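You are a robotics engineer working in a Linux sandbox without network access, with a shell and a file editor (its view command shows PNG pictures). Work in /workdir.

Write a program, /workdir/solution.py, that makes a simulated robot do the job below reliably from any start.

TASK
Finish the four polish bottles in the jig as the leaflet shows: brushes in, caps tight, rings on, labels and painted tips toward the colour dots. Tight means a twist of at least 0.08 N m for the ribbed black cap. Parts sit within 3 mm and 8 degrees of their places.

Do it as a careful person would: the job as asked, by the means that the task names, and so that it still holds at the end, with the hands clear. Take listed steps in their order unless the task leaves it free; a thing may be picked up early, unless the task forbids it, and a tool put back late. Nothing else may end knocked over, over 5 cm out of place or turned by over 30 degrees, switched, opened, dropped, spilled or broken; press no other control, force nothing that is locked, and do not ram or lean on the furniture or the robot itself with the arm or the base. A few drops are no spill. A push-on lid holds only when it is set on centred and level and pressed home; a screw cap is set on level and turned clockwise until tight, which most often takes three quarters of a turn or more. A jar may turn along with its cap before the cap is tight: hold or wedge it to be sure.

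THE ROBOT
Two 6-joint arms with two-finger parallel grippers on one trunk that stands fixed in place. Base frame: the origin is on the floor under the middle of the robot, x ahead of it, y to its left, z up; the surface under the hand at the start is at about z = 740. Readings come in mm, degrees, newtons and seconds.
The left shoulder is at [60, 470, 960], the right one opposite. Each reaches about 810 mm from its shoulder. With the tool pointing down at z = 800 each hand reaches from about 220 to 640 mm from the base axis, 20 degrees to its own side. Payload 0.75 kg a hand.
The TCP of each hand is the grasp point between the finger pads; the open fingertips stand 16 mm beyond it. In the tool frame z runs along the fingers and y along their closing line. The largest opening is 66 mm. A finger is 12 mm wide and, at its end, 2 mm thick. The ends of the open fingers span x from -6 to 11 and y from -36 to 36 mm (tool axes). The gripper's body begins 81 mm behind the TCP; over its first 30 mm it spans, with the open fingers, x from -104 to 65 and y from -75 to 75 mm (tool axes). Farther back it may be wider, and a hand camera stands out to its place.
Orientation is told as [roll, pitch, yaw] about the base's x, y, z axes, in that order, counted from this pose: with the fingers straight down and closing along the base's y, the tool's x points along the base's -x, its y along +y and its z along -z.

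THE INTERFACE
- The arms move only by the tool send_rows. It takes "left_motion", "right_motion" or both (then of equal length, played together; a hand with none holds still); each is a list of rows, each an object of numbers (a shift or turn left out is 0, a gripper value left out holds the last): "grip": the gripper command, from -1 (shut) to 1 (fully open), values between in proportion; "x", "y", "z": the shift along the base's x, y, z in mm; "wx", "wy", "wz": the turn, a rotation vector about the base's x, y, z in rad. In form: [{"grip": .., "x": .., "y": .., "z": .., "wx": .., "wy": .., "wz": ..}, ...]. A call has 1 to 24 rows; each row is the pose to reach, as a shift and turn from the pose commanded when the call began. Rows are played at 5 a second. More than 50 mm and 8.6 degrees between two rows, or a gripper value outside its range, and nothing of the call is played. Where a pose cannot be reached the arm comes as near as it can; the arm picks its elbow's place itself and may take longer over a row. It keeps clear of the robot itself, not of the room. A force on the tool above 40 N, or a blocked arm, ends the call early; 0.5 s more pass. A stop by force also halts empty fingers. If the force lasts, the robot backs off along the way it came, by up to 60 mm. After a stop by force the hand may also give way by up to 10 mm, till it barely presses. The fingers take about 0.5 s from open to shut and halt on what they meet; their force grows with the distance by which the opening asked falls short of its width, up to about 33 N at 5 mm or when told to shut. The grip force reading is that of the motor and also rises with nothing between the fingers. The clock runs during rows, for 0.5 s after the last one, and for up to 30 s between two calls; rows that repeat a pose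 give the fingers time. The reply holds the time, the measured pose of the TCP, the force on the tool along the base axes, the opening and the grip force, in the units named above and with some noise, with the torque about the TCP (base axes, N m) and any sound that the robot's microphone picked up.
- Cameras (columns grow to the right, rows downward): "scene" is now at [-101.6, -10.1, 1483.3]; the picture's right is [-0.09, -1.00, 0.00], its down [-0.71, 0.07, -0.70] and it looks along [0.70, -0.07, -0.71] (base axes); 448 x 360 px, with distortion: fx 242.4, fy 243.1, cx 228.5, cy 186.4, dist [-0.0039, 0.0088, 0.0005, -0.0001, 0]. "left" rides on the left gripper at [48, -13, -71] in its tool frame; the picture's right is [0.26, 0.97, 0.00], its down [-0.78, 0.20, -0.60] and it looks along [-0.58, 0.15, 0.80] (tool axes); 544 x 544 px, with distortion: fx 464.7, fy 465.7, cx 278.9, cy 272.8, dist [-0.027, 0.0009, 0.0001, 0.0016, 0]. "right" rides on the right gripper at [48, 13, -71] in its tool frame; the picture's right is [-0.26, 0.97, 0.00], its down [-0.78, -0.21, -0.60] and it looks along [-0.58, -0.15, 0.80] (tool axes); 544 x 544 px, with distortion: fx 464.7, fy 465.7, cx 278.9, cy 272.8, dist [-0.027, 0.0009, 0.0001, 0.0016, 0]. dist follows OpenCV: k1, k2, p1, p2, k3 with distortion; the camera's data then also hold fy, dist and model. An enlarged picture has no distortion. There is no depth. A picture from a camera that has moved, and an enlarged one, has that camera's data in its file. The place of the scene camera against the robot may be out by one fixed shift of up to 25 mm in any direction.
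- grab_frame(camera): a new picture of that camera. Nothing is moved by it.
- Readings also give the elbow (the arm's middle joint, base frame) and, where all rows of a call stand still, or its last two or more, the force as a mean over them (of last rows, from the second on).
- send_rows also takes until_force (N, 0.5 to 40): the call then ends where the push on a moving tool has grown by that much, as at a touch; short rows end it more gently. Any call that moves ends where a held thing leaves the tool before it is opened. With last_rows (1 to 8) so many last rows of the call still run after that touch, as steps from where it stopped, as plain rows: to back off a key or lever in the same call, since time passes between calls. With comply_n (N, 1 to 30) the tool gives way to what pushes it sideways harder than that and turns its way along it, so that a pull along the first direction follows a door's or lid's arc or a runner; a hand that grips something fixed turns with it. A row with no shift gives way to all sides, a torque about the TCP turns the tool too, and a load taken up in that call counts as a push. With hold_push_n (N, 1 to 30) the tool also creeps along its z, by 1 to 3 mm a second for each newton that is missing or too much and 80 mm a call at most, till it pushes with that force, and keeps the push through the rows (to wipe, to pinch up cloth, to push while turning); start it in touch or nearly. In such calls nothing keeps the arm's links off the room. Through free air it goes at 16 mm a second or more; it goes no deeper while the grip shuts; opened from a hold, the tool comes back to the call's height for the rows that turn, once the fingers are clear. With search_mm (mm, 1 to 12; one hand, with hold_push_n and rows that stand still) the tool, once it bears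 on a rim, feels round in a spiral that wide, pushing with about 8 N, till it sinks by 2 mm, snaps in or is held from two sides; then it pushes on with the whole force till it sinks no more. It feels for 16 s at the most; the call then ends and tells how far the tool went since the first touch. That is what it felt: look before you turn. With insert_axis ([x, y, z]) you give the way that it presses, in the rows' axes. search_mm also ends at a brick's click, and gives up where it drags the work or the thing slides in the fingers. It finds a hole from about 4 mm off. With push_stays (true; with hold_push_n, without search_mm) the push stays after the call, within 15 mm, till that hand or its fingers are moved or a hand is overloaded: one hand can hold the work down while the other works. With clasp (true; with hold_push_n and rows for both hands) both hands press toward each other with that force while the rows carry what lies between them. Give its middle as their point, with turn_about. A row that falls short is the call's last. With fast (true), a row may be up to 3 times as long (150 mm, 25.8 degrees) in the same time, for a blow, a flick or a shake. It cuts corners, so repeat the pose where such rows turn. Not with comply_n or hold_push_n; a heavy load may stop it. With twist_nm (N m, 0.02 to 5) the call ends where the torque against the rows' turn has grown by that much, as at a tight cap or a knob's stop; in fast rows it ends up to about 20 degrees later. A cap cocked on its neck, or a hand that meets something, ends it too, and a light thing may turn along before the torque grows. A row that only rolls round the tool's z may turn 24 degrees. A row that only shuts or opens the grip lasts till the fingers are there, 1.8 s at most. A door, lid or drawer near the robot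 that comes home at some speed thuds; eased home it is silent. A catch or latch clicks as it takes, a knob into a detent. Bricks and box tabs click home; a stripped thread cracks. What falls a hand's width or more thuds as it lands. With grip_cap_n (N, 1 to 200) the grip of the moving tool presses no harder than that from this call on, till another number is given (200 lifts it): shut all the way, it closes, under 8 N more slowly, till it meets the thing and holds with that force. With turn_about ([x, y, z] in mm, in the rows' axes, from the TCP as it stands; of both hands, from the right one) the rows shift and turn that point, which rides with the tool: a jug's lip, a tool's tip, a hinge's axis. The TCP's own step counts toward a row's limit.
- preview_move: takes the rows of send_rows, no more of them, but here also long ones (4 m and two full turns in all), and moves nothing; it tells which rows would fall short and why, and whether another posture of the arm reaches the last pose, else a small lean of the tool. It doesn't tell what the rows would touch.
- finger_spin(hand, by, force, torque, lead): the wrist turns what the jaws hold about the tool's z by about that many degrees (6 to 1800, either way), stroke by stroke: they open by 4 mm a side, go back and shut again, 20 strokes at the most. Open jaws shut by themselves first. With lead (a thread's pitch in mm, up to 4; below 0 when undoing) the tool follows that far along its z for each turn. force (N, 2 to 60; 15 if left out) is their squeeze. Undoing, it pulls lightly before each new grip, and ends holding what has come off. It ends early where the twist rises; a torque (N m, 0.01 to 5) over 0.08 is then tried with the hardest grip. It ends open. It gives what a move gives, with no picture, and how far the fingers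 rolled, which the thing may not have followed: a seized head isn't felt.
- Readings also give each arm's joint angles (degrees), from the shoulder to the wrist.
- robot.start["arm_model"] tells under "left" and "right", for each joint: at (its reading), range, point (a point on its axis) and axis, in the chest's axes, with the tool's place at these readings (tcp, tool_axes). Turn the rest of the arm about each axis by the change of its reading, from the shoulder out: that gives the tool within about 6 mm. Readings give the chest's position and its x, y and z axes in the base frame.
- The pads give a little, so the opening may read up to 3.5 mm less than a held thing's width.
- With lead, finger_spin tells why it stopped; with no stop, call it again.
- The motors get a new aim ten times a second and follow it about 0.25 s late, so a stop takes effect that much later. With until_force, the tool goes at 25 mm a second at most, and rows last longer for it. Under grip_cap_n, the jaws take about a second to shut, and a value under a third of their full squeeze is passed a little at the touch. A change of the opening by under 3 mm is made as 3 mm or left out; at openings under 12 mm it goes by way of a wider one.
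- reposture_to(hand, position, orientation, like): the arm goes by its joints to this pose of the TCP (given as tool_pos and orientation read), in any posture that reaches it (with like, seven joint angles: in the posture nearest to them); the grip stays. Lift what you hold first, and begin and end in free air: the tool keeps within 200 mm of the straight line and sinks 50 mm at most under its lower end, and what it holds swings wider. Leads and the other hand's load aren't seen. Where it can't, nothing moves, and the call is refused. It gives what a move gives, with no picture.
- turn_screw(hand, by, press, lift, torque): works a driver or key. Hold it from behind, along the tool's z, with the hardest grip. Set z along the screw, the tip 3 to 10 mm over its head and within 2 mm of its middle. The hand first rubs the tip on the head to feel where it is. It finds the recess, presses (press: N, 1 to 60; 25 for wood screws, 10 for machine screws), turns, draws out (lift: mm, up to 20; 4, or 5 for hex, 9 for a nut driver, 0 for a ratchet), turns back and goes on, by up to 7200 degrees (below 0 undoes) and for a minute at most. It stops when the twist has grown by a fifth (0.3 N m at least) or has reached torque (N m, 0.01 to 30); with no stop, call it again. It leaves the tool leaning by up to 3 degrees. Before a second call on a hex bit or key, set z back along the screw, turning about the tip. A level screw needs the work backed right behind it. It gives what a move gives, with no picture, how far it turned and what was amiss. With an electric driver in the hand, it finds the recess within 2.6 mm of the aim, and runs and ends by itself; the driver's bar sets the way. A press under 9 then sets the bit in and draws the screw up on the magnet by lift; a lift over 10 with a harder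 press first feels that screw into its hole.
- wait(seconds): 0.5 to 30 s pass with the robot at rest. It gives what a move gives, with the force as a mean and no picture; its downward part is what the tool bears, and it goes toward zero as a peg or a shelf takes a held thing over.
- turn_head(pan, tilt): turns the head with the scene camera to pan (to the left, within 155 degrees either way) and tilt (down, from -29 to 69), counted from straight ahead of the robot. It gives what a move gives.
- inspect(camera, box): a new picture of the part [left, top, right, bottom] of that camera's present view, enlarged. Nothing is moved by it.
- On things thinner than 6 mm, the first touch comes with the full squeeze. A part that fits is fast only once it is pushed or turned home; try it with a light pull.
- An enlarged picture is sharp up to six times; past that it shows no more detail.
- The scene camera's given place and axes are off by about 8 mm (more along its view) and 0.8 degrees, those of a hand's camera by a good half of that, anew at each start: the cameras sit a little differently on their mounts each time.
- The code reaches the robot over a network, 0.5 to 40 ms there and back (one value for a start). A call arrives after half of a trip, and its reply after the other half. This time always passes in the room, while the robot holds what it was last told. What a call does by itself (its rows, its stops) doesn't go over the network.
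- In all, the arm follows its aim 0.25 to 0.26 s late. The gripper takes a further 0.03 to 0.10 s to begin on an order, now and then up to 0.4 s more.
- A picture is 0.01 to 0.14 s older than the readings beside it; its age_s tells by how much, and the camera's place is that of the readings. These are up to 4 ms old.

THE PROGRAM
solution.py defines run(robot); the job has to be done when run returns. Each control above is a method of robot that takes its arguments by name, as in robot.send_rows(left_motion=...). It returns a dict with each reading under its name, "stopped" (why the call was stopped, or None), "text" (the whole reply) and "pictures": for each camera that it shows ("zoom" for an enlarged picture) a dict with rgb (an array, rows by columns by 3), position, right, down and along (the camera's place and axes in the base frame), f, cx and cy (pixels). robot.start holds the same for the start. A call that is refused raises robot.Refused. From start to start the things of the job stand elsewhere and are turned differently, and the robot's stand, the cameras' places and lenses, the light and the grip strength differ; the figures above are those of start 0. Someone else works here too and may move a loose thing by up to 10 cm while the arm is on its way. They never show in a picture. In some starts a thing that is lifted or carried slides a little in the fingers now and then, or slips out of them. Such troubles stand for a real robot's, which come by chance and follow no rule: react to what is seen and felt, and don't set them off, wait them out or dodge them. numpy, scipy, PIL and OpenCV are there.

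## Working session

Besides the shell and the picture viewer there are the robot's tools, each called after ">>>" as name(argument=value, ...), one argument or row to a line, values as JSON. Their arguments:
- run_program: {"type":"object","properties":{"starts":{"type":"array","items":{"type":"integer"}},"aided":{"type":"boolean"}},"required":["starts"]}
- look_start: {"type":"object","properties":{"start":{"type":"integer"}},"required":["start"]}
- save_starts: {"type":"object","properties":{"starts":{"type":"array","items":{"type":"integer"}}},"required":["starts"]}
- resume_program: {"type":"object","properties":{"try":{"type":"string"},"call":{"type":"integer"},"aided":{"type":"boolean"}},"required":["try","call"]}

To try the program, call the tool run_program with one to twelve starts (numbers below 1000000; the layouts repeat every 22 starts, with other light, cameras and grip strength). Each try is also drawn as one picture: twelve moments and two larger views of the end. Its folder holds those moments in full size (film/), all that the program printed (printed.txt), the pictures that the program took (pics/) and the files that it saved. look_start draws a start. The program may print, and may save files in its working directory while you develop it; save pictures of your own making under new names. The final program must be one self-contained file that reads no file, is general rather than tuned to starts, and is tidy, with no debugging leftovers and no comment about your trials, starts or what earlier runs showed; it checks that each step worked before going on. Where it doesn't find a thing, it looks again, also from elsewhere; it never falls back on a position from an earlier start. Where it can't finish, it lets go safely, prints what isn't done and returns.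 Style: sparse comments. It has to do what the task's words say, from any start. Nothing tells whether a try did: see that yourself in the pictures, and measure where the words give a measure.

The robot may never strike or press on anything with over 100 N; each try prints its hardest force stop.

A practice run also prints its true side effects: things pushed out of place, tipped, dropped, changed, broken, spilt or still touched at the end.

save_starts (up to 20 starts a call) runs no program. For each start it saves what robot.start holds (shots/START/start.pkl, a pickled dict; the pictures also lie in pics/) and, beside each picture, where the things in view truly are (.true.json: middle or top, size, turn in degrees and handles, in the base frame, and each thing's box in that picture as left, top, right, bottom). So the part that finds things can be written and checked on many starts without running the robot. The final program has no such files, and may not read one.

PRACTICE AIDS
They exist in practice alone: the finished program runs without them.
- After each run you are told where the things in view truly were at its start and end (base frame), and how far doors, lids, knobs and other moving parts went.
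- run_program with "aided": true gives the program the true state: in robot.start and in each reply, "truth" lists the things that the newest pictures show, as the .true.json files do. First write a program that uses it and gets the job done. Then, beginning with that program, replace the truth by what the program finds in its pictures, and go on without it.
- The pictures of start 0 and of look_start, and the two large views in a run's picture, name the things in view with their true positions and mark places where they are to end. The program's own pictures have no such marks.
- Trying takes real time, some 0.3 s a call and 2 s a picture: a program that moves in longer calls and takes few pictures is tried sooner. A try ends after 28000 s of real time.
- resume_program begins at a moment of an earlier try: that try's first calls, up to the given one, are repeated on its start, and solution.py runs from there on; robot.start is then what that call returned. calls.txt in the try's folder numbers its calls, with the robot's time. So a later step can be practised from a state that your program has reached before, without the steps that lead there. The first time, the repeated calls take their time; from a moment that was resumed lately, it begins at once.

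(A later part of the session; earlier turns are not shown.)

```bash
cd /workdir; cat dev/x0.py; cat dev/kin.py; cat dev/vis0.py; cat dev/a3.py; cat dev/a5.py
```

```text
import numpy as np, pickle, time, os
from scipy.spatial.transform import Rotation as Rot
np.set_printoptions(precision=2,suppress=True,linewidth=200)
DOWN=np.diag([-1.,1,-1])
def Rx(a): return Rot.from_euler('x',a,degrees=True).as_matrix()
def Ry(a): return Rot.from_euler('y',a,degrees=True).as_matrix()
def Rz(a): return Rot.from_euler('z',a,degrees=True).as_matrix()
class Rec:
    def __init__(s,robot):
        s.robot=robot; s.log=[('start',{},robot.start,time.time())]; s.r=robot.start
    def call(s,name,**k):
        r=getattr(s.robot,name)(**k)
        s.log.append((name,k,r,time.time()))
        if 'left_tool_pos' in r: s.r=r
        return r
    def pose(s,h):
        return np.array(s.r[h+'_tool_pos']),Rot.from_euler('xyz',s.r[h+'_orientation'],degrees=True).as_matrix()@DOWN
    def shift(s,h,d,w=(0,0,0),step=40,hold=0,grip=None,**k):
        d=np.array(d,float);w=np.array(w,float)
        n=int(max(1,np.ceil(np.linalg.norm(d)/step),np.ceil(np.degrees(np.linalg.norm(w))/8)))
        while n>0:
            m=min(n,24-hold)
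            rows=[dict(zip(('x','y','z','wx','wy','wz'),map(float,np.r_[d,w]*i/n))) for i in range(1,m+1)]
            rows+=rows[-1:]*hold
            if grip is not None:
                for r in rows: r['grip']=grip
            r=s.call('send_rows',**{h+'_motion':rows},**k)
            if r['stopped']: print('stopped',r['stopped']); break
            d=d*(1-m/n);w=w*(1-m/n);n-=m
        return r
    def go(s,h,p,R,**k):
        p0,R0=s.pose(h)
        return s.shift(h,np.array(p)-p0,Rot.from_matrix(R@R0.T).as_rotvec(),**k)
    def err(s,h,p,R):
        p0,R0=s.pose(h)
        return np.r_[p0-p,np.degrees(Rot.from_matrix(R0@R.T).as_rotvec())]
    def save(s,n='log.pkl'): pickle.dump(s.log,open(n,'wb'))
def aim(az,tilt,roll=0): return Rz(az)@Ry(-tilt)@DOWN@Rz(roll)
import numpy as np
from scipy.spatial.transform import Rotation as Rot
np.set_printoptions(precision=2,suppress=True,linewidth=200)
DOWN=np.diag([-1.,1,-1])
def Rx(a):
    c,s=np.cos(np.radians(a)),np.sin(np.radians(a));return np.array([[1,0,0],[0,c,-s],[0,s,c]])
def Ry(a):
    c,s=np.cos(np.radians(a)),np.sin(np.radians(a));return np.array([[c,0,s],[0,1,0],[-s,0,c]])
def Rz(a):
    c,s=np.cos(np.radians(a)),np.sin(np.radians(a));return np.array([[c,-s,0],[s,c,0],[0,0,1]])
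SH={'left':np.array([60,470,960.]),'right':np.array([60,-470,960.])}
SG={'left':np.array([-1,1,1,-1,1,-1.]),'right':np.ones(6)}
L1=np.array([59.55,0,300.]);L2=300.;L3=199.7
def fk(h,q,full=False):
    R1=Rz(q[0]);R2=R1@Ry(q[1]);e=SH[h]+R2@L1;R3=R2@Ry(q[2]);w=e+R3[:,2]*L2
    R4=R3@Rz(q[3]);R5=R4@Ry(q[4]);R6=R5@Rz(q[5]);p=w+R6[:,2]*L3
    if full: return p,R6,[SH[h],SH[h],e,w,w,w],[np.array([0,0,1.]),R1[:,1],R2[:,1],R3[:,2],R4[:,1],R5[:,2]]
    return p,R6
def ik(h,p,R,flip=False):
    w=p-R[:,2]*L3-SH[h];r=np.hypot(w[0],w[1]);d=np.linalg.norm(w);a=np.linalg.norm(L1)
    c=(d*d-a*a-L2*L2)/(2*a*L2)
    if abs(c)>1: return None
    b=np.arccos(c);o=np.arctan2(L1[0],L1[2])
    q1=np.arctan2(w[1],w[0]);q2=np.arctan2(r,w[2])-np.arctan2(L2*np.sin(b),a+L2*np.cos(b))-o;q3=b+o
    M=(Rz(np.degrees(q1))@Ry(np.degrees(q2+q3))).T@R
    s=-1 if flip else 1
    q5=s*np.arccos(np.clip(M[2,2],-1,1));q4=np.arctan2(s*M[1,2],s*M[0,2]);q6=np.arctan2(s*M[2,1],-s*M[2,0])
    return np.degrees([q1,q2,q3,q4,q5,q6])
def pose(r,h): return np.array(r[h+'_tool_pos']),Rot.from_euler('xyz',r[h+'_orientation'],degrees=True).as_matrix()@DOWN
def joints(r,h): return np.array(r[h+'_joint angles'])[[0,1,3,4,5,6]]*SG[h]
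import cv2, pickle, json
from kin import *
from scipy.optimize import least_squares
def rv(w): return cv2.Rodrigues(np.asarray(w,float))[0]
class View:
    def __init__(s,p):
        s.rgb=p['rgb'];s.C=np.array(p['position'],float)
        s.R=Rot.from_matrix(np.array([p['right'],p['down'],p['along']]).T).as_matrix()
        s.f=np.array([p['f'],p.get('fy',p['f'])]);s.c=np.array([p['cx'],p['cy']]);s.k=np.array(p.get('dist',[0]*5),float)
        s.img=cv2.GaussianBlur(s.rgb.astype(np.float32),(0,0),0.6);s.h,s.w=s.rgb.shape[:2]
    def pc(s,X):
        x=X[...,0]/X[...,2];y=X[...,1]/X[...,2];r=np.minimum(x*x+y*y,4);k=s.k;g=1+r*(k[0]+r*(k[1]+r*k[4]))
        return np.stack([x*g+2*k[2]*x*y+k[3]*(r+2*x*x),y*g+k[2]*(r+2*y*y)+2*k[3]*x*y],-1)*s.f+s.c
    def px(s,P): return s.pc((np.asarray(P)-s.C)@s.R)
    def ray(s,uv):
        uv=np.asarray(uv,float);n=cv2.undistortPoints(((uv-s.c)/s.f).reshape(-1,1,2),np.eye(3),s.k).reshape(uv.shape)
        return np.concatenate([n,np.ones(uv.shape[:-1]+(1,))],-1)@s.R.T
    def hit(s,uv,z):
        d=s.ray(uv);return s.C+d*((z-s.C[2])/d[...,2])[...,None]
def search(v,p,n,rad):
    t=np.arange(-rad-1,rad+1.01,0.5);tn=n[:,::-1]*[1,-1]
    prof=0
    for o in (-1,0,1):
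        q=(p[:,None]+n[:,None]*t[None,:,None]+tn[:,None]*o).astype(np.float32)
        prof=prof+cv2.remap(v.img,q[...,0],q[...,1],cv2.INTER_LINEAR,borderMode=cv2.BORDER_REPLICATE)/3
    g=np.linalg.norm(prof[:,2:]-prof[:,:-2],axis=2);t=t[1:-1]
    pk=(g[:,1:-1]>=g[:,2:])&(g[:,1:-1]>=g[:,:-2])
    sc=np.minimum(g[:,1:-1],25)*pk*np.exp(-0.5*(t[1:-1]/(rad*0.7))**2)
    i=sc.argmax(1)+1;a=np.arange(len(p));g0,g1,g2=g[a,i-1],g[a,i],g[a,i+1]
    d=t[i]+0.25*(g0-g2)/np.minimum(g0-2*g1+g2,-1e-6)
    return d,g1*pk[a,i-1]
def seg(a,b,n):
    a=np.array(a,float);b=np.array(b,float);u=(np.arange(n)+.5)/n
    return a+(b-a)*u[:,None],np.tile((b-a)/np.linalg.norm(b-a),(n,1))
def circ(c,r,n):
    a=np.arange(n)*2*np.pi/n
    return np.array(c)+r*np.stack([np.cos(a),np.sin(a),0*a],1),np.stack([-np.sin(a),np.cos(a),0*a],1)
def rect(x,y,a,b,z,n,m):
    return [seg([x-a,y-b,z],[x+a,y-b,z],n),seg([x+a,y-b,z],[x+a,y+b,z],m),seg([x+a,y+b,z],[x-a,y+b,z],n),seg([x-a,y+b,z],[x-a,y-b,z],m)]
def jig_edges(g):
    pitch,px,py,oy,dx,dy,dr,L,W=g
    E=rect(0,0,L,W,0,60,14)
    for i in range(4):
        x=(i-1.5)*pitch;E+=rect(x,oy,px,py,0,8,8);E.append(circ([x+dx,dy,0],dr,20))
    return np.vstack([e[0] for e in E]),np.vstack([e[1] for e in E])
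def load(run):
    import glob
    return pickle.load(open(glob.glob(f'/workdir/runs/{run}/log.pkl')[0],'rb'))
def draw(v,pts,col=(255,0,0),im=None,sc=1):
    if im is None: im=cv2.resize(v.rgb,None,fx=sc,fy=sc,interpolation=cv2.INTER_CUBIC)
    for p in pts:
        if np.all(np.abs(p)<5000): cv2.circle(im,(int(((p[0]+.5)*sc-.5)*16),int(((p[1]+.5)*sc-.5)*16)),14,col,-1,cv2.LINE_AA,4)
    return im
def show(ims,nc=2,out='/workdir/m1.png'):
    h=max(i.shape[0] for i in ims);w=max(i.shape[1] for i in ims)
    W=np.zeros((h*((len(ims)+nc-1)//nc),w*nc,3),np.uint8)
    for k,i in enumerate(ims): W[(k//nc)*h:(k//nc)*h+i.shape[0],(k%nc)*w:(k%nc)*w+i.shape[1]]=i
    cv2.imwrite(out,W[...,::-1])
from vis0 import *
import sys
G=np.array([72,14.85,14.85,3,-18,-23,6.9,150,33.])
P,T=jig_edges(G)
D=np.array([[(i-1.5)*72-18,-23,0] for i in range(4)])
HUE=[(320,350),(160,195),(255,295),(8,26)]
def dots(v):
    hsv=cv2.cvtColor(v.rgb.astype(np.float32)/255,cv2.COLOR_RGB2HSV);out=[]
    for k,(a,b) in enumerate(HUE):
        m=((hsv[...,0]>a)&(hsv[...,0]<b)&(hsv[...,1]>(.3 if k<3 else .62))&(hsv[...,2]>.2)).astype(np.uint8)
        n,l,st,c=cv2.connectedComponentsWithStats(m);out.append(c[1:][st[1:,4]>40])
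    return out
def fit(v,Rj,pj):
    def proj(x,P): return v.px((P@Rj.T+pj-v.C)@rv(x[3:]).T+v.C+x[:3])
    x=np.zeros(6);p=proj(x,D);I=[];t=[]
    for k,c in enumerate(dots(v)):
        if len(c):
            d=np.linalg.norm(c-p[k],axis=1)
            if d.min()<45: I.append(k);t.append(c[d.argmin()])
    if len(I)<2: return None
    x=least_squares(lambda x:np.r_[(proj(x,D[I])-t).ravel(),x/[5,5,5,.03,.03,.03]],x,loss='soft_l1').x
    dark=cv2.dilate((v.img.max(2)<60).astype(np.uint8),np.ones((9,9)))
    for rad in (8,6,4,3,2):
        p=proj(x,P);t=proj(x,P+T*.1)-p;t/=np.linalg.norm(t,axis=1)[:,None];n=t[:,::-1]*[1,-1]
        ok=np.flatnonzero((p>5).all(1)&(p<538).all(1));ok=ok[dark[p[ok,1].astype(int),p[ok,0].astype(int)]==0]
        d,s=search(v,p[ok],n[ok],rad);m=s>4;ok=ok[m];tg=p[ok]+n[ok]*d[m,None]
        r=least_squares(lambda x:np.r_[((proj(x,P[ok])-tg)*n[ok]).sum(1),x/[50,50,50,.3,.3,.3]],x,loss='cauchy',f_scale=rad*.15,x_scale='jac');x=r.x
    Rc=rv(x[3:]).T@v.R;C=v.C-rv(x[3:]).T@x[:3]
    return dict(R=Rc,C=C,n=len(ok),med=np.median(np.abs(r.fun)),H=r.jac.T@r.jac,x=x,R0=v.R,C0=v.C,nd=len(I))
for s in (3,14,19):
    L=load(f'007_start{s}');J=[t for t in L[0][2]['truth'] if t['name']=='capping jig'][0]
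    pj=np.array(J['centre'])+[0,0,12.5];Rj=Rz(J['yaw']);out=[]
    cmd={h:pose(L[0][2],h) for h in SH}
    for n,k,r,t in L[1:]:
        if n=='send_rows':
            last=r
            for h in SH:
                if h+'_motion' in k:
                    a=k[h+'_motion'][-1];cmd[h]=(cmd[h][0]+[a['x'],a['y'],a['z']],rv([a['wx'],a['wy'],a['wz']])@cmd[h][1]);nr=len(k[h+'_motion'])
        if n=='grab_frame':
            h=k['camera'];f=fit(View(r['pictures'][h]),Rj,pj) or dict(n=0)
            f.update(h=h,pose=pose(last,h),q=joints(last,h),cmd=cmd[h],nr=nr,F=last[h+'_contact_force'],M=last[h+'_moment']);out.append(f)
    pickle.dump(out,open(f'cal{s}.pkl','wb'))
    ok=[f for f in out if f['n']>60]
    print(s,len(out),len(ok),np.percentile([f['med'] for f in ok],[10,50,90,99]))
    for h in SH:
        X=np.array([np.r_[f['x'][:3],np.degrees(f['x'][3:])] for f in ok if f['h']==h and f['nr']>1]);print(h,len(X),X.mean(0),X.std(0))
from vis0 import *
from plot import plot
import sys
def grav(h,q):
    p,R,O,A=fk(h,q,True);w=O[3];e=O[2]
    m=[(1,0.8,(O[1]+e)/2),(2,0.7,(e+w)/2),(5,0.9,w+R[:,2]*90-R[:,0]*5)]
    return np.array([sum(np.cross(c-O[j],[0,0,-9.81e-3*k])@A[j] for jj,k,c in m if jj>=j) for j in range(6)])
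def prep(f):
    h=f['h'];q=ik(h,*f['pose']);f['qq']=q;f['g']=grav(h,q);p,R,O,A=fk(h,q,True)
    f['J']=np.array([np.r_[np.cross(A[j],f['C0']-O[j])*np.pi/180,A[j]] for j in range(6)]).T
    Jt=np.array([np.r_[np.cross(A[j],p-O[j])*1e-3,A[j]] for j in range(6)]).T
    f['tau']=Jt.T@np.r_[f['F'],f['M']]
    c=ik(h,*f['cmd']);f['lag']=c-q if c is not None else np.zeros(6)
    f['O'],f['A']=O,A
def model(f,a,opt):
    h=f['h'];dq=a[:6]+a[12:18]*f['g']*('comp' in opt)+a[18:24]*f['lag']*('lag' in opt)+a[24:30]*np.tanh(f['g']/.05)*('sg' in opt)
    if 'ecc' in opt: dq=dq+a[39:45]*np.sin(np.radians(f['qq']))+a[45:51]*np.cos(np.radians(f['qq']))
    p0,R0=f['pose'];p,R,O,A=fk(h,f['qq']+dq,True)
    if 'len' in opt: p=p+(O[2]-O[1])*a[30]/300+(O[3]-O[2])*a[31]/300
    if 'base' in opt:
        B=rv(np.radians(a[36:39])*('brot' in opt));p=B@(p-SH[h])+SH[h]+a[33:36];R=B@R
    c=R0.T@(f['C0']-p0) if 'camrd' in opt else np.array([48,-12.8*(1 if h=='left' else -1),-71])
    return p+R@(c+a[6:9]),R@rv(np.radians(a[9:12]))@R0.T@f['R0']
SIG=np.r_[[3]*6,[6]*3,[.5]*3,[1]*6,[1]*6,[1]*6,[10]*3,[20]*3,[1]*3,[2]*12]
def run(s,opt,pr=True):
    out=[f for f in pickle.load(open(f'cal{s}.pkl','rb')) if f['n']>130 and f['med']<.3 and np.abs(f['x'][3:]).max()<.16]
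    for f in out: prep(f)
    res_all={}
    for h in SH:
        F=[f for i,f in enumerate(out) if f['h']==h and (f['nr']>1 or i%3==0)]
        def err(a,f):
            C,R=model(f,a,opt);w=Rot.from_matrix(f['R']@R.T).as_rotvec()
            tip=f['R']@np.array([0,0,100.])
            return np.r_[f['C']+tip-C-R@[0,0,100.],np.degrees(w)]
        def res(a): return np.concatenate([err(a,f)/[.5,.5,.5,.2,.2,.2] for f in F]+[a/SIG])
        a=np.zeros(len(SIG))
        for it in range(2):
            r0=res(a);Jm=np.array([(res(a+np.eye(len(a))[i]*1e-3)-r0)/1e-3 for i in range(len(a))]).T;d=0*a;w=np.ones(len(r0))
            for k in range(8):
                d=-np.linalg.lstsq(Jm*w[:,None],r0*w,rcond=None)[0];w=1/np.sqrt(np.sqrt(1+(r0+Jm@d)**2));w[-len(a):]=1
            a=a+d
        E=np.array([err(a,f) for f in F])
        print(s,h,opt,'rms',1.48*np.median(np.abs(E),0),'cost %.0f'%(2*(np.sqrt(1+res(a)**2)-1)).sum())
        if pr: print('   off',a[:6],'cam',a[6:12],*[f'{k} {v}' for k,v in dict(comp=a[12:18],lag=a[18:24],sg=a[24:30],len=a[30:32],base=a[33:36],brot=a[36:39],ecc=a[39:51]).items() if k in opt])
        F=[f for f in out if f['h']==h];res_all[h]=(F,np.array([err(a,f) for f in F]))
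    return res_all
if __name__=='__main__':
    for opt in (['base'],['base','camrd'],['base','camrd','comp'],['base','camrd','comp','lag'],['base','camrd','comp','lag','len'],['base','camrd','comp','lag','brot'],['base','camrd','comp','lag','ecc']):
      for s in (3,14,19):
        r=run(s,opt,len(opt)==4)
```

```bash
cd /workdir; cat layouts.txt | head -150; cat solution.py; cat mont.py; cat dev/plot.py
```

```text
-- 0
   bottle board [576.0, 310.0, 744.0] [150.0, 270.0, 8.0] -90.0 0 
   bottle brush [675.0, -209.0, 778.0] [12.0, 12.0, 52.0] -90.0 0 
   brush board [576.0, -245.0, 765.0] [140.0, 270.0, 50.0] -90.0 0 
   capping jig [527.0, 71.0, 752.0] [300.0, 66.0, 25.0] -37.0 0 
   orange swatch ring [538.0, 293.0, 753.0] [28.0, 50.0, 11.0] -14.0 0 
   pink swatch ring [542.0, 348.0, 753.0] [28.0, 50.0, 11.0] -90.0 0 
   purple swatch ring [476.0, 348.0, 753.0] [28.0, 50.0, 11.0] -90.0 0 
   ribbed black cap [396.0, -312.0, 750.0] [20.0, 20.0, 36.0] -11.0 90 
   ribbed black cap [432.0, -275.0, 755.0] [20.0, 20.0, 36.0] 119.0 72 
   ribbed black cap [446.0, -241.0, 758.0] [20.0, 20.0, 36.0] -25.0 90 
   ribbed black cap [530.0, -243.0, 758.0] [20.0, 20.0, 36.0] 138.0 90 
   square orange bottle [623.0, 296.0, 772.0] [28.0, 28.0, 48.0] 150.0 0 
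   square pink bottle [625.0, 238.0, 772.0] [28.0, 28.0, 48.0] 152.0 0 
   square purple bottle [702.0, 277.0, 772.0] [28.0, 28.0, 48.0] 101.0 0 
   square teal bottle [477.0, 272.0, 772.0] [28.0, 28.0, 48.0] -90.0 0 
   teal swatch ring [713.0, 373.0, 753.0] [28.0, 50.0, 11.0] -60.0 20 
-- 1
   bottle brush [543.0, -209.0, 778.0] [12.0, 12.0, 52.0] -90.0 0 
   bottle brush [609.0, -209.0, 778.0] [12.0, 12.0, 52.0] -90.0 0 
   bottle brush [675.0, -209.0, 778.0] [12.0, 12.0, 52.0] -90.0 0 
   capping jig [538.0, 131.0, 752.0] [300.0, 66.0, 25.0] 13.0 0 
   orange swatch ring [608.0, 348.0, 753.0] [28.0, 50.0, 11.0] -90.0 0 
   pink swatch ring [542.0, 348.0, 753.0] [28.0, 50.0, 11.0] -90.0 0 
   purple swatch ring [476.0, 348.0, 753.0] [28.0, 50.0, 11.0] -90.0 0 
   ribbed black cap [427.0, -161.0, 750.0] [20.0, 20.0, 36.0] 153.0 90 
   ribbed black cap [459.0, -339.0, 750.0] [20.0, 20.0, 36.0] -56.0 90 
   ribbed black cap [496.0, -156.0, 754.0] [20.0, 20.0, 36.0] 46.0 77 
   ribbed black cap [498.0, -295.0, 758.0] [20.0, 20.0, 36.0] 150.0 90 
   square orange bottle [543.0, 272.0, 772.0] [28.0, 28.0, 48.0] -90.0 0 
   square pink bottle [609.0, 272.0, 772.0] [28.0, 28.0, 48.0] -90.0 0 
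   square purple bottle [669.0, 243.0, 772.0] [28.0, 28.0, 48.0] -24.0 0 
   square teal bottle [477.0, 272.0, 772.0] [28.0, 28.0, 48.0] -90.0 0 
   teal swatch ring [686.0, 369.0, 753.0] [28.0, 50.0, 11.0] 0.0 0 
-- 2
   bottle brush [538.0, -197.0, 778.0] [12.0, 12.0, 52.0] -90.0 0 
   bottle brush [604.0, -196.0, 778.0] [12.0, 12.0, 52.0] -90.0 0 
   bottle brush [670.0, -196.0, 778.0] [12.0, 12.0, 52.0] -90.0 0 
   capping jig [552.0, -5.0, 752.0] [300.0, 66.0, 25.0] 156.0 0 
   orange swatch ring [538.0, 385.0, 754.0] [28.0, 50.0, 11.0] -14.0 21 
   pink swatch ring [673.0, 313.0, 753.0] [28.0, 50.0, 11.0] 88.0 0 
   purple swatch ring [620.0, 365.0, 753.0] [28.0, 50.0, 11.0] -82.0 0 
   ribbed black cap [416.0, -369.0, 750.0] [20.0, 20.0, 36.0] -111.0 90 
   ribbed black cap [491.0, -252.0, 758.0] [20.0, 20.0, 36.0] 108.0 90 
   ribbed black cap [493.0, -395.0, 750.0] [20.0, 20.0, 36.0] -85.0 90 
   ribbed black cap [539.0, -269.0, 766.0] [20.0, 20.0, 36.0] -90.0 0 
   square orange bottle [552.0, 241.0, 772.0] [28.0, 28.0, 48.0] 4.0 0 
   square pink bottle [614.0, 304.0, 772.0] [28.0, 28.0, 48.0] -18.0 0 
   square purple bottle [557.0, 323.0, 772.0] [28.0, 28.0, 48.0] -68.0 0 
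   square teal bottle [477.0, 272.0, 772.0] [28.0, 28.0, 48.0] -90.0 0 
   teal swatch ring [708.0, 381.0, 754.0] [28.0, 50.0, 11.0] -9.0 21 
-- 3
   bottle brush [477.0, -209.0, 778.0] [12.0, 12.0, 52.0] -90.0 0 
   bottle brush [543.0, -209.0, 778.0] [12.0, 12.0, 52.0] -90.0 0 
   bottle brush [609.0, -209.0, 778.0] [12.0, 12.0, 52.0] -90.0 0 
   bottle brush [675.0, -209.0, 778.0] [12.0, 12.0, 52.0] -90.0 0 
   capping jig [566.0, 30.0, 752.0] [300.0, 66.0, 25.0] -90.0 0 
   orange swatch ring [575.0, 400.0, 747.0] [28.0, 50.0, 11.0] -176.0 24 
   pink swatch ring [551.0, 301.0, 753.0] [28.0, 50.0, 11.0] -105.0 0 
   purple swatch ring [477.0, 364.0, 753.0] [28.0, 50.0, 11.0] -95.0 0 
   ribbed black cap [398.0, -200.0, 750.0] [20.0, 20.0, 36.0] -2.0 90 
   ribbed black cap [483.0, -264.0, 758.0] [20.0, 20.0, 36.0] 65.0 90 
   ribbed black cap [544.0, -291.0, 758.0] [20.0, 20.0, 36.0] -129.0 90 
   square orange bottle [648.0, 203.0, 754.0] [28.0, 28.0, 48.0] -142.0 90 
   square pink bottle [526.0, 223.0, 769.0] [28.0, 28.0, 48.0] -46.0 25 
   square purple bottle [630.0, 297.0, 772.0] [28.0, 28.0, 48.0] -136.0 0 
   square teal bottle [476.0, 293.0, 772.0] [28.0, 28.0, 48.0] 149.0 0 
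   teal swatch ring [674.0, 348.0, 753.0] [28.0, 50.0, 11.0] -90.0 0 
-- 4
   bottle brush [543.0, -209.0, 778.0] [12.0, 12.0, 52.0] -90.0 0 
   bottle brush [609.0, -209.0, 778.0] [12.0, 12.0, 52.0] -90.0 0 
   bottle brush [675.0, -209.0, 778.0] [12.0, 12.0, 52.0] -90.0 0 
   capping jig [544.0, -64.0, 752.0] [300.0, 66.0, 25.0] -171.0 0 
   orange swatch ring [690.0, 277.0, 753.0] [28.0, 50.0, 11.0] -25.0 0 
   pink swatch ring [487.0, 231.0, 753.0] [28.0, 50.0, 11.0] -11.0 0 
   purple swatch ring [476.0, 348.0, 753.0] [28.0, 50.0, 11.0] -90.0 0 
   ribbed black cap [398.0, -272.0, 750.0] [20.0, 20.0, 36.0] -23.0 90 
   ribbed black cap [495.0, -252.0, 758.0] [20.0, 20.0, 36.0] 85.0 90 
   ribbed black cap [555.0, -324.0, 755.0] [20.0, 20.0, 36.0] -59.0 110 
   ribbed black cap [675.0, -281.0, 766.0] [20.0, 20.0, 36.0] -90.0 0 
   square orange bottle [624.0, 220.0, 768.0] [28.0, 28.0, 48.0] 142.0 19 
   square pink bottle [485.0, 290.0, 772.0] [28.0, 28.0, 48.0] -171.0 0 
   square purple bottle [529.0, 308.0, 772.0] [28.0, 28.0, 48.0] -92.0 0 
   square teal bottle [577.0, 419.0, 754.0] [28.0, 28.0, 48.0] -106.0 90 
   teal swatch ring [593.0, 310.0, 753.0] [28.0, 50.0, 11.0] 27.0 0 
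-- 5
   bottle brush [543.0, -209.0, 778.0] [12.0, 12.0, 52.0] -90.0 0 
   bottle brush [609.0, -209.0, 778.0] [12.0, 12.0, 52.0] -90.0 0 
   bottle brush [675.0, -209.0, 778.0] [12.0, 12.0, 52.0] -90.0 0 
   capping jig [530.0, 61.0, 752.0] [300.0, 66.0, 25.0] 42.0 0 
   orange swatch ring [556.0, 223.0, 749.0] [28.0, 50.0, 11.0] -62.0 24 
   pink swatch ring [585.0, 376.0, 753.0] [28.0, 50.0, 11.0] -38.0 0 
   purple swatch ring [641.0, 403.0, 747.0] [28.0, 50.0, 11.0] -176.0 23 
   ribbed black cap [445.0, -129.0, 750.0] [20.0, 20.0, 36.0] -49.0 90 
   ribbed black cap [499.0, -304.0, 758.0] [20.0, 20.0, 36.0] 132.0 90 
   ribbed black cap [518.0, -258.0, 758.0] [20.0, 20.0, 36.0] 133.0 90 
   ribbed black cap [675.0, -281.0, 766.0] [20.0, 20.0, 36.0] -90.0 0 
   square orange bottle [553.0, 294.0, 772.0] [28.0, 28.0, 48.0] 67.0 0 
   square pink bottle [493.0, 342.0, 772.0] [28.0, 28.0, 48.0] 163.0 0 
   square purple bottle [485.0, 261.0, 772.0] [28.0, 28.0, 48.0] -42.0 0 
   square teal bottle [514.0, 422.0, 754.0] [28.0, 28.0, 48.0] -81.0 90 
   teal swatch ring [680.0, 329.0, 753.0] [28.0, 50.0, 11.0] 56.0 0 
-- 6
   bottle brush [477.0, -209.0, 778.0] [12.0, 12.0, 52.0] -90.0 0 
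   bottle brush [543.0, -209.0, 778.0] [12.0, 12.0, 52.0] -90.0 0 
   bottle brush [609.0, -209.0, 778.0] [12.0, 12.0, 52.0] -90.0 0 
   bottle brush [675.0, -209.0, 778.0] [12.0, 12.0, 52.0] -90.0 0 
   capping jig [566.0, -39.0, 752.0] [300.0, 66.0, 25.0] -6.0 0 
   orange swatch ring [554.0, 290.0, 753.0] [28.0, 50.0, 11.0] 142.0 0 
   pink swatch ring [542.0, 348.0, 753.0] [28.0, 50.0, 11.0] -90.0 0 
   purple swatch ring [476.0, 348.0, 753.0] [28.0, 50.0, 11.0] -90.0 0 
   ribbed black cap [448.0, -244.0, 758.0] [20.0, 20.0, 36.0] -89.0 90 
   ribbed black cap [531.0, -170.0, 757.0] [20.0, 20.0, 36.0] 84.0 117 
   ribbed black cap [532.0, -367.0, 750.0] [20.0, 20.0, 36.0] 108.0 90 
   square orange bottle [707.0, 354.0, 772.0] [28.0, 28.0, 48.0] 112.0 0 
   square pink bottle [645.0, 267.0, 772.0] [28.0, 28.0, 48.0] 3.0 0 
   square purple bottle [705.0, 300.0, 772.0] [28.0, 28.0, 48.0] 171.0 0 
   square teal bottle [466.0, 195.0, 754.0] [28.0, 28.0, 48.0] -99.0 90 
   teal swatch ring [635.0, 395.0, 749.0] [28.0, 50.0, 11.0] 108.0 25 
-- 7
   bottle brush [477.0, -209.0, 778.0] [12.0, 12.0, 52.0] -90.0 0 
   bottle brush [543.0, -209.0, 778.0] [12.0, 12.0, 52.0] -90.0 0 
   bottle brush [609.0, -209.0, 778.0] [12.0, 12.0, 52.0] -90.0 0 
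   bottle brush [675.0, -209.0, 778.0] [12.0, 12.0, 52.0] -90.0 0 
   capping jig [548.0, -37.0, 752.0] [300.0, 66.0, 25.0] 168.0 0 
   orange swatch ring [579.0, 393.0, 748.0] [28.0, 50.0, 11.0] 134.0 25 
   pink swatch ring [628.0, 226.0, 751.0] [28.0, 50.0, 11.0] 89.0 30 
   purple swatch ring [494.0, 390.0, 747.0] [28.0, 50.0, 11.0] -137.0 25 
   ribbed black cap [444.0, -286.0, 758.0] [20.0, 20.0, 36.0] 4.0 90 
   ribbed black cap [505.0, -294.0, 758.0] [20.0, 20.0, 36.0] 21.0 90 
   ribbed black cap [563.0, -359.0, 750.0] [20.0, 20.0, 36.0] 92.0 90 
   square orange bottle [554.0, 265.0, 772.0] [28.0, 28.0, 48.0] -88.0 0 
   square pink bottle [620.0, 268.0, 772.0] [28.0, 28.0, 48.0] -88.0 0 
   square purple bottle [561.0, 313.0, 772.0] [28.0, 28.0, 48.0] 131.0 0 
   square teal bottle [488.0, 263.0, 772.0] [28.0, 28.0, 48.0] -88.0 0 
   teal swatch ring [704.0, 276.0, 753.0] [28.0, 50.0, 11.0] 8.0 0 
-- 8
   bottle brush [543.0, -209.0, 778.0] [12.0, 12.0, 52.0] -90.0 0 
   bottle brush [609.0, -209.0, 778.0] [12.0, 12.0, 52.0] -90.0 0 
   bottle brush [675.0, -209.0, 778.0] [12.0, 12.0, 52.0] -90.0 0 
   capping jig [553.0, 94.0, 752.0] [300.0, 66.0, 25.0] -6.0 0 
   orange swatch ring [603.0, 314.0, 753.0] [28.0, 50.0, 11.0] -78.0 0 
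   pink swatch ring [536.0, 343.0, 753.0] [28.0, 50.0, 11.0] -88.0 0 
   purple swatch ring [470.0, 341.0, 753.0] [28.0, 50.0, 11.0] -88.0 0 
   ribbed black cap [419.0, -273.0, 750.0] [20.0, 20.0, 36.0] -175.0 90 
   ribbed black cap [461.0, -360.0, 750.0] [20.0, 20.0, 36.0] 52.0 90 
   ribbed black cap [543.0, -305.0, 758.0] [20.0, 20.0, 36.0] 148.0 90 
   ribbed black cap [546.0, -245.0, 758.0] [20.0, 20.0, 36.0] 117.0 90 
   square orange bottle [527.0, 252.0, 772.0] [28.0, 28.0, 48.0] 153.0 0 
   square pink bottle [606.0, 269.0, 772.0] [28.0, 28.0, 48.0] -88.0 0 
import numpy as np, pickle, time, os
from scipy.spatial.transform import Rotation as Rot
np.set_printoptions(precision=2,suppress=True,linewidth=200)
DOWN=np.diag([-1.,1,-1])
def Rx(a): return Rot.from_euler('x',a,degrees=True).as_matrix()
def Ry(a): return Rot.from_euler('y',a,degrees=True).as_matrix()
def Rz(a): return Rot.from_euler('z',a,degrees=True).as_matrix()
class Rec:
    def __init__(s,robot):
        s.robot=robot; s.log=[('start',{},robot.start,time.time())]; s.r=robot.start
    def call(s,name,**k):
        r=getattr(s.robot,name)(**k)
        s.log.append((name,k,r,time.time()))
        if 'left_tool_pos' in r: s.r=r
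        return r
    def pose(s,h):
        return np.array(s.r[h+'_tool_pos']),Rot.from_euler('xyz',s.r[h+'_orientation'],degrees=True).as_matrix()@DOWN
    def shift(s,h,d,w=(0,0,0),step=40,hold=0,grip=None,**k):
        d=np.array(d,float);w=np.array(w,float)
        n=int(max(1,np.ceil(np.linalg.norm(d)/step),np.ceil(np.degrees(np.linalg.norm(w))/8)))
        while n>0:
            m=min(n,24-hold)
            rows=[dict(zip(('x','y','z','wx','wy','wz'),map(float,np.r_[d,w]*i/n))) for i in range(1,m+1)]
            rows+=rows[-1:]*hold
            if grip is not None:
                for r in rows: r['grip']=grip
            r=s.call('send_rows',**{h+'_motion':rows},**k)
            if r['stopped']: print('stopped',r['stopped']); break
            d=d*(1-m/n);w=w*(1-m/n);n-=m
        return r
    def go(s,h,p,R,**k):
        p0,R0=s.pose(h)
        return s.shift(h,np.array(p)-p0,Rot.from_matrix(R@R0.T).as_rotvec(),**k)
    def err(s,h,p,R):
        p0,R0=s.pose(h)
        return np.r_[p0-p,np.degrees(Rot.from_matrix(R0@R.T).as_rotvec())]
    def save(s,n='log.pkl'): pickle.dump(s.log,open(n,'wb'))
def aim(az,tilt,roll=0): return Rz(az)@Ry(-tilt)@DOWN@Rz(roll)
import numpy as np
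from scipy.spatial.transform import Rotation as Rot
np.set_printoptions(precision=2,suppress=True,linewidth=200)
DOWN=np.diag([-1.,1,-1])
def Rx(a):
    c,s=np.cos(np.radians(a)),np.sin(np.radians(a));return np.array([[1,0,0],[0,c,-s],[0,s,c]])
def Ry(a):
    c,s=np.cos(np.radians(a)),np.sin(np.radians(a));return np.array([[c,0,s],[0,1,0],[-s,0,c]])
def Rz(a):
    c,s=np.cos(np.radians(a)),np.sin(np.radians(a));return np.array([[c,-s,0],[s,c,0],[0,0,1]])
SH={'left':np.array([60,470,960.]),'right':np.array([60,-470,960.])}
SG={'left':np.array([-1,1,1,-1,1,-1.]),'right':np.ones(6)}
L1=np.array([59.55,0,300.]);L2=300.;L3=199.7
def fk(h,q,full=False):
    R1=Rz(q[0]);R2=R1@Ry(q[1]);e=SH[h]+R2@L1;R3=R2@Ry(q[2]);w=e+R3[:,2]*L2
    R4=R3@Rz(q[3]);R5=R4@Ry(q[4]);R6=R5@Rz(q[5]);p=w+R6[:,2]*L3
    if full: return p,R6,[SH[h],SH[h],e,w,w,w],[np.array([0,0,1.]),R1[:,1],R2[:,1],R3[:,2],R4[:,1],R5[:,2]]
    return p,R6
def ik(h,p,R,flip=False):
    w=p-R[:,2]*L3-SH[h];r=np.hypot(w[0],w[1]);d=np.linalg.norm(w);a=np.linalg.norm(L1)
    c=(d*d-a*a-L2*L2)/(2*a*L2)
    if abs(c)>1: return None
    b=np.arccos(c);o=np.arctan2(L1[0],L1[2])
    q1=np.arctan2(w[1],w[0]);q2=np.arctan2(r,w[2])-np.arctan2(L2*np.sin(b),a+L2*np.cos(b))-o;q3=b+o
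    M=(Rz(np.degrees(q1))@Ry(np.degrees(q2+q3))).T@R
    s=-1 if flip else 1
    q5=s*np.arccos(np.clip(M[2,2],-1,1));q4=np.arctan2(s*M[1,2],s*M[0,2]);q6=np.arctan2(s*M[2,1],-s*M[2,0])
    return np.degrees([q1,q2,q3,q4,q5,q6])
def pose(r,h): return np.array(r[h+'_tool_pos']),Rot.from_euler('xyz',r[h+'_orientation'],degrees=True).as_matrix()@DOWN
def joints(r,h): return np.array(r[h+'_joint angles'])[[0,1,3,4,5,6]]*SG[h]
def run(robot):
    S=Rec(robot)
    import socket; print(socket.gethostname(), os.cpu_count(), os.getcwd())
    def go(h,p,R): S.go(h,p,R);S.go(h,p,R)
    go('left',[330,120,930],aim(-90,20))
    for az in (0,90,180):
        go('right',[330,-140,960],aim(az,0)); S.call('grab_frame',camera='left')
        S.call('inspect',camera='scene',box=[205,130,305,230])
    go('right',[330,-140,960],aim(90,0))
    go('left',[330,170,1010],aim(-90,50))
    for az,g in ((90,1),(0,1),(0,-1),(-90,1)):
        S.shift('right',[0,0,0],grip=g,hold=3)
        go('right',[330,-100,960],aim(az,0)); S.call('grab_frame',camera='left')
    go('right',[330,-330,950],aim(20,0))
    go('left',[330,120,930],aim(-90,0)); S.call('grab_frame',camera='left')
    go('left',[330,120,930],aim(-170,0)); S.call('grab_frame',camera='left')
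    go('left',[400,120,880],aim(-170,0)); S.call('grab_frame',camera='left')
    go('left',[443,138,820],aim(-37,0));S.shift('left',[0,0,0],grip=-1,hold=3)
    for i in range(12):
        S.shift('left',[0,0,-4.5]);print(S.r['left_tool_pos'],S.r['left_contact_force'])
    S.call('grab_frame',camera='left')
    for i in range(12):
        r=S.shift('left',[-12,9,0],step=5);print(S.r['left_tool_pos'],S.r['left_contact_force'],[t['centre']+[t['yaw']] for t in r['truth'] if 'jig' in t['name']])
    S.call('grab_frame',camera='left')
    S.shift('left',[3,-2,0]);S.shift('left',[0,0,100]);S.call('grab_frame',camera='scene')
    S.save()
import sys
from PIL import Image
out=sys.argv[1]; nc=int(sys.argv[2]); sc=float(sys.argv[3]); fs=sys.argv[4:]
ims=[Image.open(f).convert('RGB') for f in fs]
ims=[i.resize((int(i.width*sc),int(i.height*sc)),Image.LANCZOS) if sc!=1 else i for i in ims]
w=max(i.width for i in ims);h=max(i.height for i in ims)
W=Image.new('RGB',(w*nc,h*((len(ims)+nc-1)//nc)))
for k,i in enumerate(ims): W.paste(i,((k%nc)*w,(k//nc)*h))
W.save(out)
import numpy as np, cv2
COL=[(200,60,0),(0,120,255),(0,160,0),(0,0,220),(160,0,160),(0,0,0),(160,160,0),(120,120,120)]
def plot(panels,out,W=1100,H=150,nc=1,dots=False):
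    ims=[]
    for title,series in panels:
        im=np.full((H,W,3),255,np.uint8)
        series=[(np.arange(len(s)),np.asarray(s,float)) if not isinstance(s,tuple) else (np.asarray(s[0],float),np.asarray(s[1],float)) for s in series]
        X=np.concatenate([s[0] for s in series]);Y=np.concatenate([s[1] for s in series])
        x0,x1,y0,y1=np.nanmin(X),np.nanmax(X)+1e-9,np.nanmin(Y),np.nanmax(Y)+1e-9
        f=lambda x,y:(int(50+(x-x0)/(x1-x0)*(W-60)),int(H-16-(y-y0)/(y1-y0)*(H-28)))
        for y in np.linspace(y0,y1,5):
            cv2.line(im,f(x0,y),f(x1,y),(225,225,225));cv2.putText(im,f'{y:.2f}',(0,f(x0,y)[1]+4),0,.38,(0,0,0))
        for x in np.linspace(x0,x1,6)[:-1]: cv2.putText(im,f'{x:.1f}',(f(x,y0)[0],H-3),0,.35,(0,0,0))
        for k,(x,y) in enumerate(series):
            P=[f(a,b) for a,b in zip(x,y) if np.isfinite(b)]
            if not dots: cv2.polylines(im,[np.array(P,np.int32)],False,COL[k%8],1,cv2.LINE_AA)
            for p in P: cv2.circle(im,p,2,COL[k%8],-1)
        cv2.putText(im,title,(60,11),0,.42,(0,0,0));ims.append(im)
    while len(ims)%nc: ims.append(ims[0]*0+255)
    cv2.imwrite(out,np.vstack([np.hstack(ims[i:i+nc]) for i in range(0,len(ims),nc)]))
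```

View /workdir/start0/pics/000_scene.png

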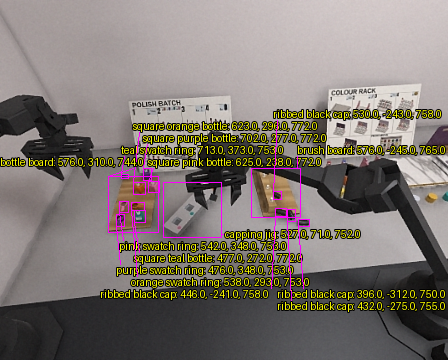

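```bash
cd /workdir; ls runs/006_start0/pics/*.png | xargs -n1 basename | tr '\n' ' '; echo; ls runs/005_start0/pics/*.png | xargs -n1 basename | tr '\n' ' '; echo; ls runs/004_start0/pics/*.png | xargs -n1 basename | tr '\n' ' '; echo; ls runs/008_start0/pics/*.png | xargs -n1 basename | tr '\n' ' '; python3 - <<'E'
import re
cur=None;L={}
for l in open('layouts.txt'):
    if l.startswith('--'): cur=int(l[2:]);L[cur]=[];continue
    m=re.match(r'\s*(.*?) \[(.*?)\] \[(.*?)\] (\S+) (\S+)',l)
    L[cur].append((m[1],[float(x) for x in m[2].split(',')],float(m[4]),float(m[5])))
for s in L:
    print(s,'J',[(int(c[0]),int(c[1]),int(y)) for n,c,y,t in L[s] if 'jig' in n],'B',[(int(c[0]),int(c[1]),int(t)) for n,c,y,t in L[s] if 'square' in n],'C',[(int(c[0]),int(c[1]),int(y),int(t)) for n,c,y,t in L[s] if 'cap' in n and 'jig' not in n])
E
```

```text
000_left.png 000_right.png 000_scene.png 003_left.png 005_left.png 008_left.png 010_left.png 011_zoom.png 016_left.png 017_zoom.png 020_left.png 021_zoom.png 024_left.png 025_zoom.png 029_left.png 030_zoom.png 033_left.png 034_zoom.png 037_left.png 038_zoom.png 043_right.png 044_zoom.png 047_right.png 048_zoom.png 052_right.png 053_zoom.png 056_right.png 057_zoom.png 060_scene.png 
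000_left.png 000_right.png 000_scene.png 063_left.png 064_left.png 065_left.png 066_left.png 067_zoom.png 068_zoom.png 069_zoom.png 070_zoom.png 
000_left.png 000_right.png 000_scene.png 002_zoom.png 003_zoom.png 004_zoom.png 005_zoom.png 006_zoom.png 007_zoom.png 008_zoom.png 009_zoom.png 010_left.png 
000_left.png 000_right.png 000_scene.png 006_left.png 007_zoom.png 010_left.png 011_zoom.png 015_left.png 016_zoom.png 025_left.png 030_left.png 034_left.png 039_left.png 045_left.png 049_left.png 052_left.png 071_left.png 086_left.png 089_scene.png 0 J [(527, 71, -37)] B [(623, 296, 0), (625, 238, 0), (702, 277, 0), (477, 272, 0)] C [(396, -312, -11, 90), (432, -275, 119, 72), (446, -241, -25, 90), (530, -243, 138, 90)]
1 J [(538, 131, 13)] B [(543, 272, 0), (609, 272, 0), (669, 243, 0), (477, 272, 0)] C [(427, -161, 153, 90), (459, -339, -56, 90), (496, -156, 46, 77), (498, -295, 150, 90)]
2 J [(552, -5, 156)] B [(552, 241, 0), (614, 304, 0), (557, 323, 0), (477, 272, 0)] C [(416, -369, -111, 90), (491, -252, 108, 90), (493, -395, -85, 90), (539, -269, -90, 0)]
3 J [(566, 30, -90)] B [(648, 203, 90), (526, 223, 25), (630, 297, 0), (476, 293, 0)] C [(398, -200, -2, 90), (483, -264, 65, 90), (544, -291, -129, 90)]
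4 J [(544, -64, -171)] B [(624, 220, 19), (485, 290, 0), (529, 308, 0), (577, 419, 90)] C [(398, -272, -23, 90), (495, -252, 85, 90), (555, -324, -59, 110), (675, -281, -90, 0)]
5 J [(530, 61, 42)] B [(553, 294, 0), (493, 342, 0), (485, 261, 0), (514, 422, 90)] C [(445, -129, -49, 90), (499, -304, 132, 90), (518, -258, 133, 90), (675, -281, -90, 0)]
6 J [(566, -39, -6)] B [(707, 354, 0), (645, 267, 0), (705, 300, 0), (466, 195, 90)] C [(448, -244, -89, 90), (531, -170, 84, 117), (532, -367, 108, 90)]
7 J [(548, -37, 168)] B [(554, 265, 0), (620, 268, 0), (561, 313, 0), (488, 263, 0)] C [(444, -286, 4, 90), (505, -294, 21, 90), (563, -359, 92, 90)]
8 J [(553, 94, -6)] B [(527, 252, 0), (606, 269, 0), (713, 203, 90), (474, 265, 0)] C [(419, -273, -175, 90), (461, -360, 52, 90), (543, -305, 148, 90), (546, -245, 117, 90)]
9 J [(555, -5, -131)] B [(543, 272, 0), (592, 262, 0), (644, 192, 90), (478, 315, 0)] C [(365, -342, -144, 90), (368, -200, 169, 90), (520, -306, 51, 90), (609, -281, -90, 0)]
10 J [(537, -16, 148)] B [(477, 344, 0), (639, 297, 0), (704, 254, 0), (454, 199, 90)] C [(459, -288, -102, 90), (539, -278, -89, 0), (605, -277, -89, 0)]
11 J [(553, 70, 142)] B [(607, 206, 90), (609, 272, 0), (675, 272, 0), (524, 195, 90)] C [(416, -152, 165, 90), (509, -239, 72, 90), (541, -147, 118, 90)]
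12 J [(552, 1, 83)] B [(675, 259, 0), (609, 272, 0), (619, 423, 90), (599, 192, 90)] C [(432, -308, -145, 71), (477, -281, -90, 0), (527, -257, 134, 90), (549, -334, -94, 90)]
13 J [(524, 127, -9)] B [(499, 219, 18), (584, 202, 90), (682, 202, 90), (538, 288, 0)] C [(477, -79, 69, 90), (509, -295, 45, 90), (523, -243, 173, 90), (675, -281, -90, 0)]
14 J [(528, -9, 99)] B [(523, 283, 0), (609, 272, 0), (706, 198, 90), (582, 197, 90)] C [(473, -330, -16, 76), (524, -274, 37, 90), (609, -281, -90, 0), (675, -281, -90, 0)]
15 J [(532, 67, 42)] B [(563, 263, 0), (649, 202, 90), (703, 288, 0), (493, 257, 0)] C [(434, -180, 141, 112), (501, -279, 46, 90), (515, -234, 85, 90), (550, -302, 94, 90)]
16 J [(547, -53, -168)] B [(543, 272, 0), (606, 262, 0), (675, 272, 0), (496, 250, 0)] C [(418, -286, 171, 90), (469, -368, 73, 90), (523, -376, 90, 90), (675, -281, -90, 0)]
17 J [(567, 20, 147)] B [(502, 241, 0), (670, 274, 0), (561, 199, 90), (610, 263, 0)] C [(458, -292, 135, 90), (508, -178, -66, 90), (609, -281, -90, 0)]
18 J [(593, 189, 2)] B [(625, 277, 0), (630, 441, 17), (734, 281, 0), (608, 334, 0)] C [(465, -244, -159, 90), (518, -121, 118, 120), (564, -251, 156, 90)]
19 J [(541, 1, 71)] B [(543, 272, 0), (598, 199, 90), (675, 272, 0), (626, 445, 90)] C [(426, -366, 63, 90), (477, -176, 16, 90), (499, -306, 36, 90), (550, -265, 60, 90)]
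20 J [(544, 99, -39)] B [(543, 272, 0), (669, 300, 0), (731, 253, 49), (477, 272, 0)] C [(453, -243, 22, 90), (483, -179, -67, 90), (526, -262, 148, 90), (561, -366, 142, 90)]
21 J [(578, 59, 82)] B [(525, 242, 0), (574, 284, 0), (633, 257, 0), (477, 272, 0)] C [(412, -263, -156, 90), (419, -209, -176, 90), (515, -338, -46, 90), (551, -157, 80, 90)]
```

```bash
cd /workdir; P=runs/006_start0/pics; python3 mont.py m1.png 3 0.9 $P/016_left.png $P/017_zoom.png $P/025_zoom.png $P/034_zoom.png $P/043_right.png $P/044_zoom.png $P/048_zoom.png $P/053_zoom.png $P/057_zoom.png
```

```text
(no output)
```

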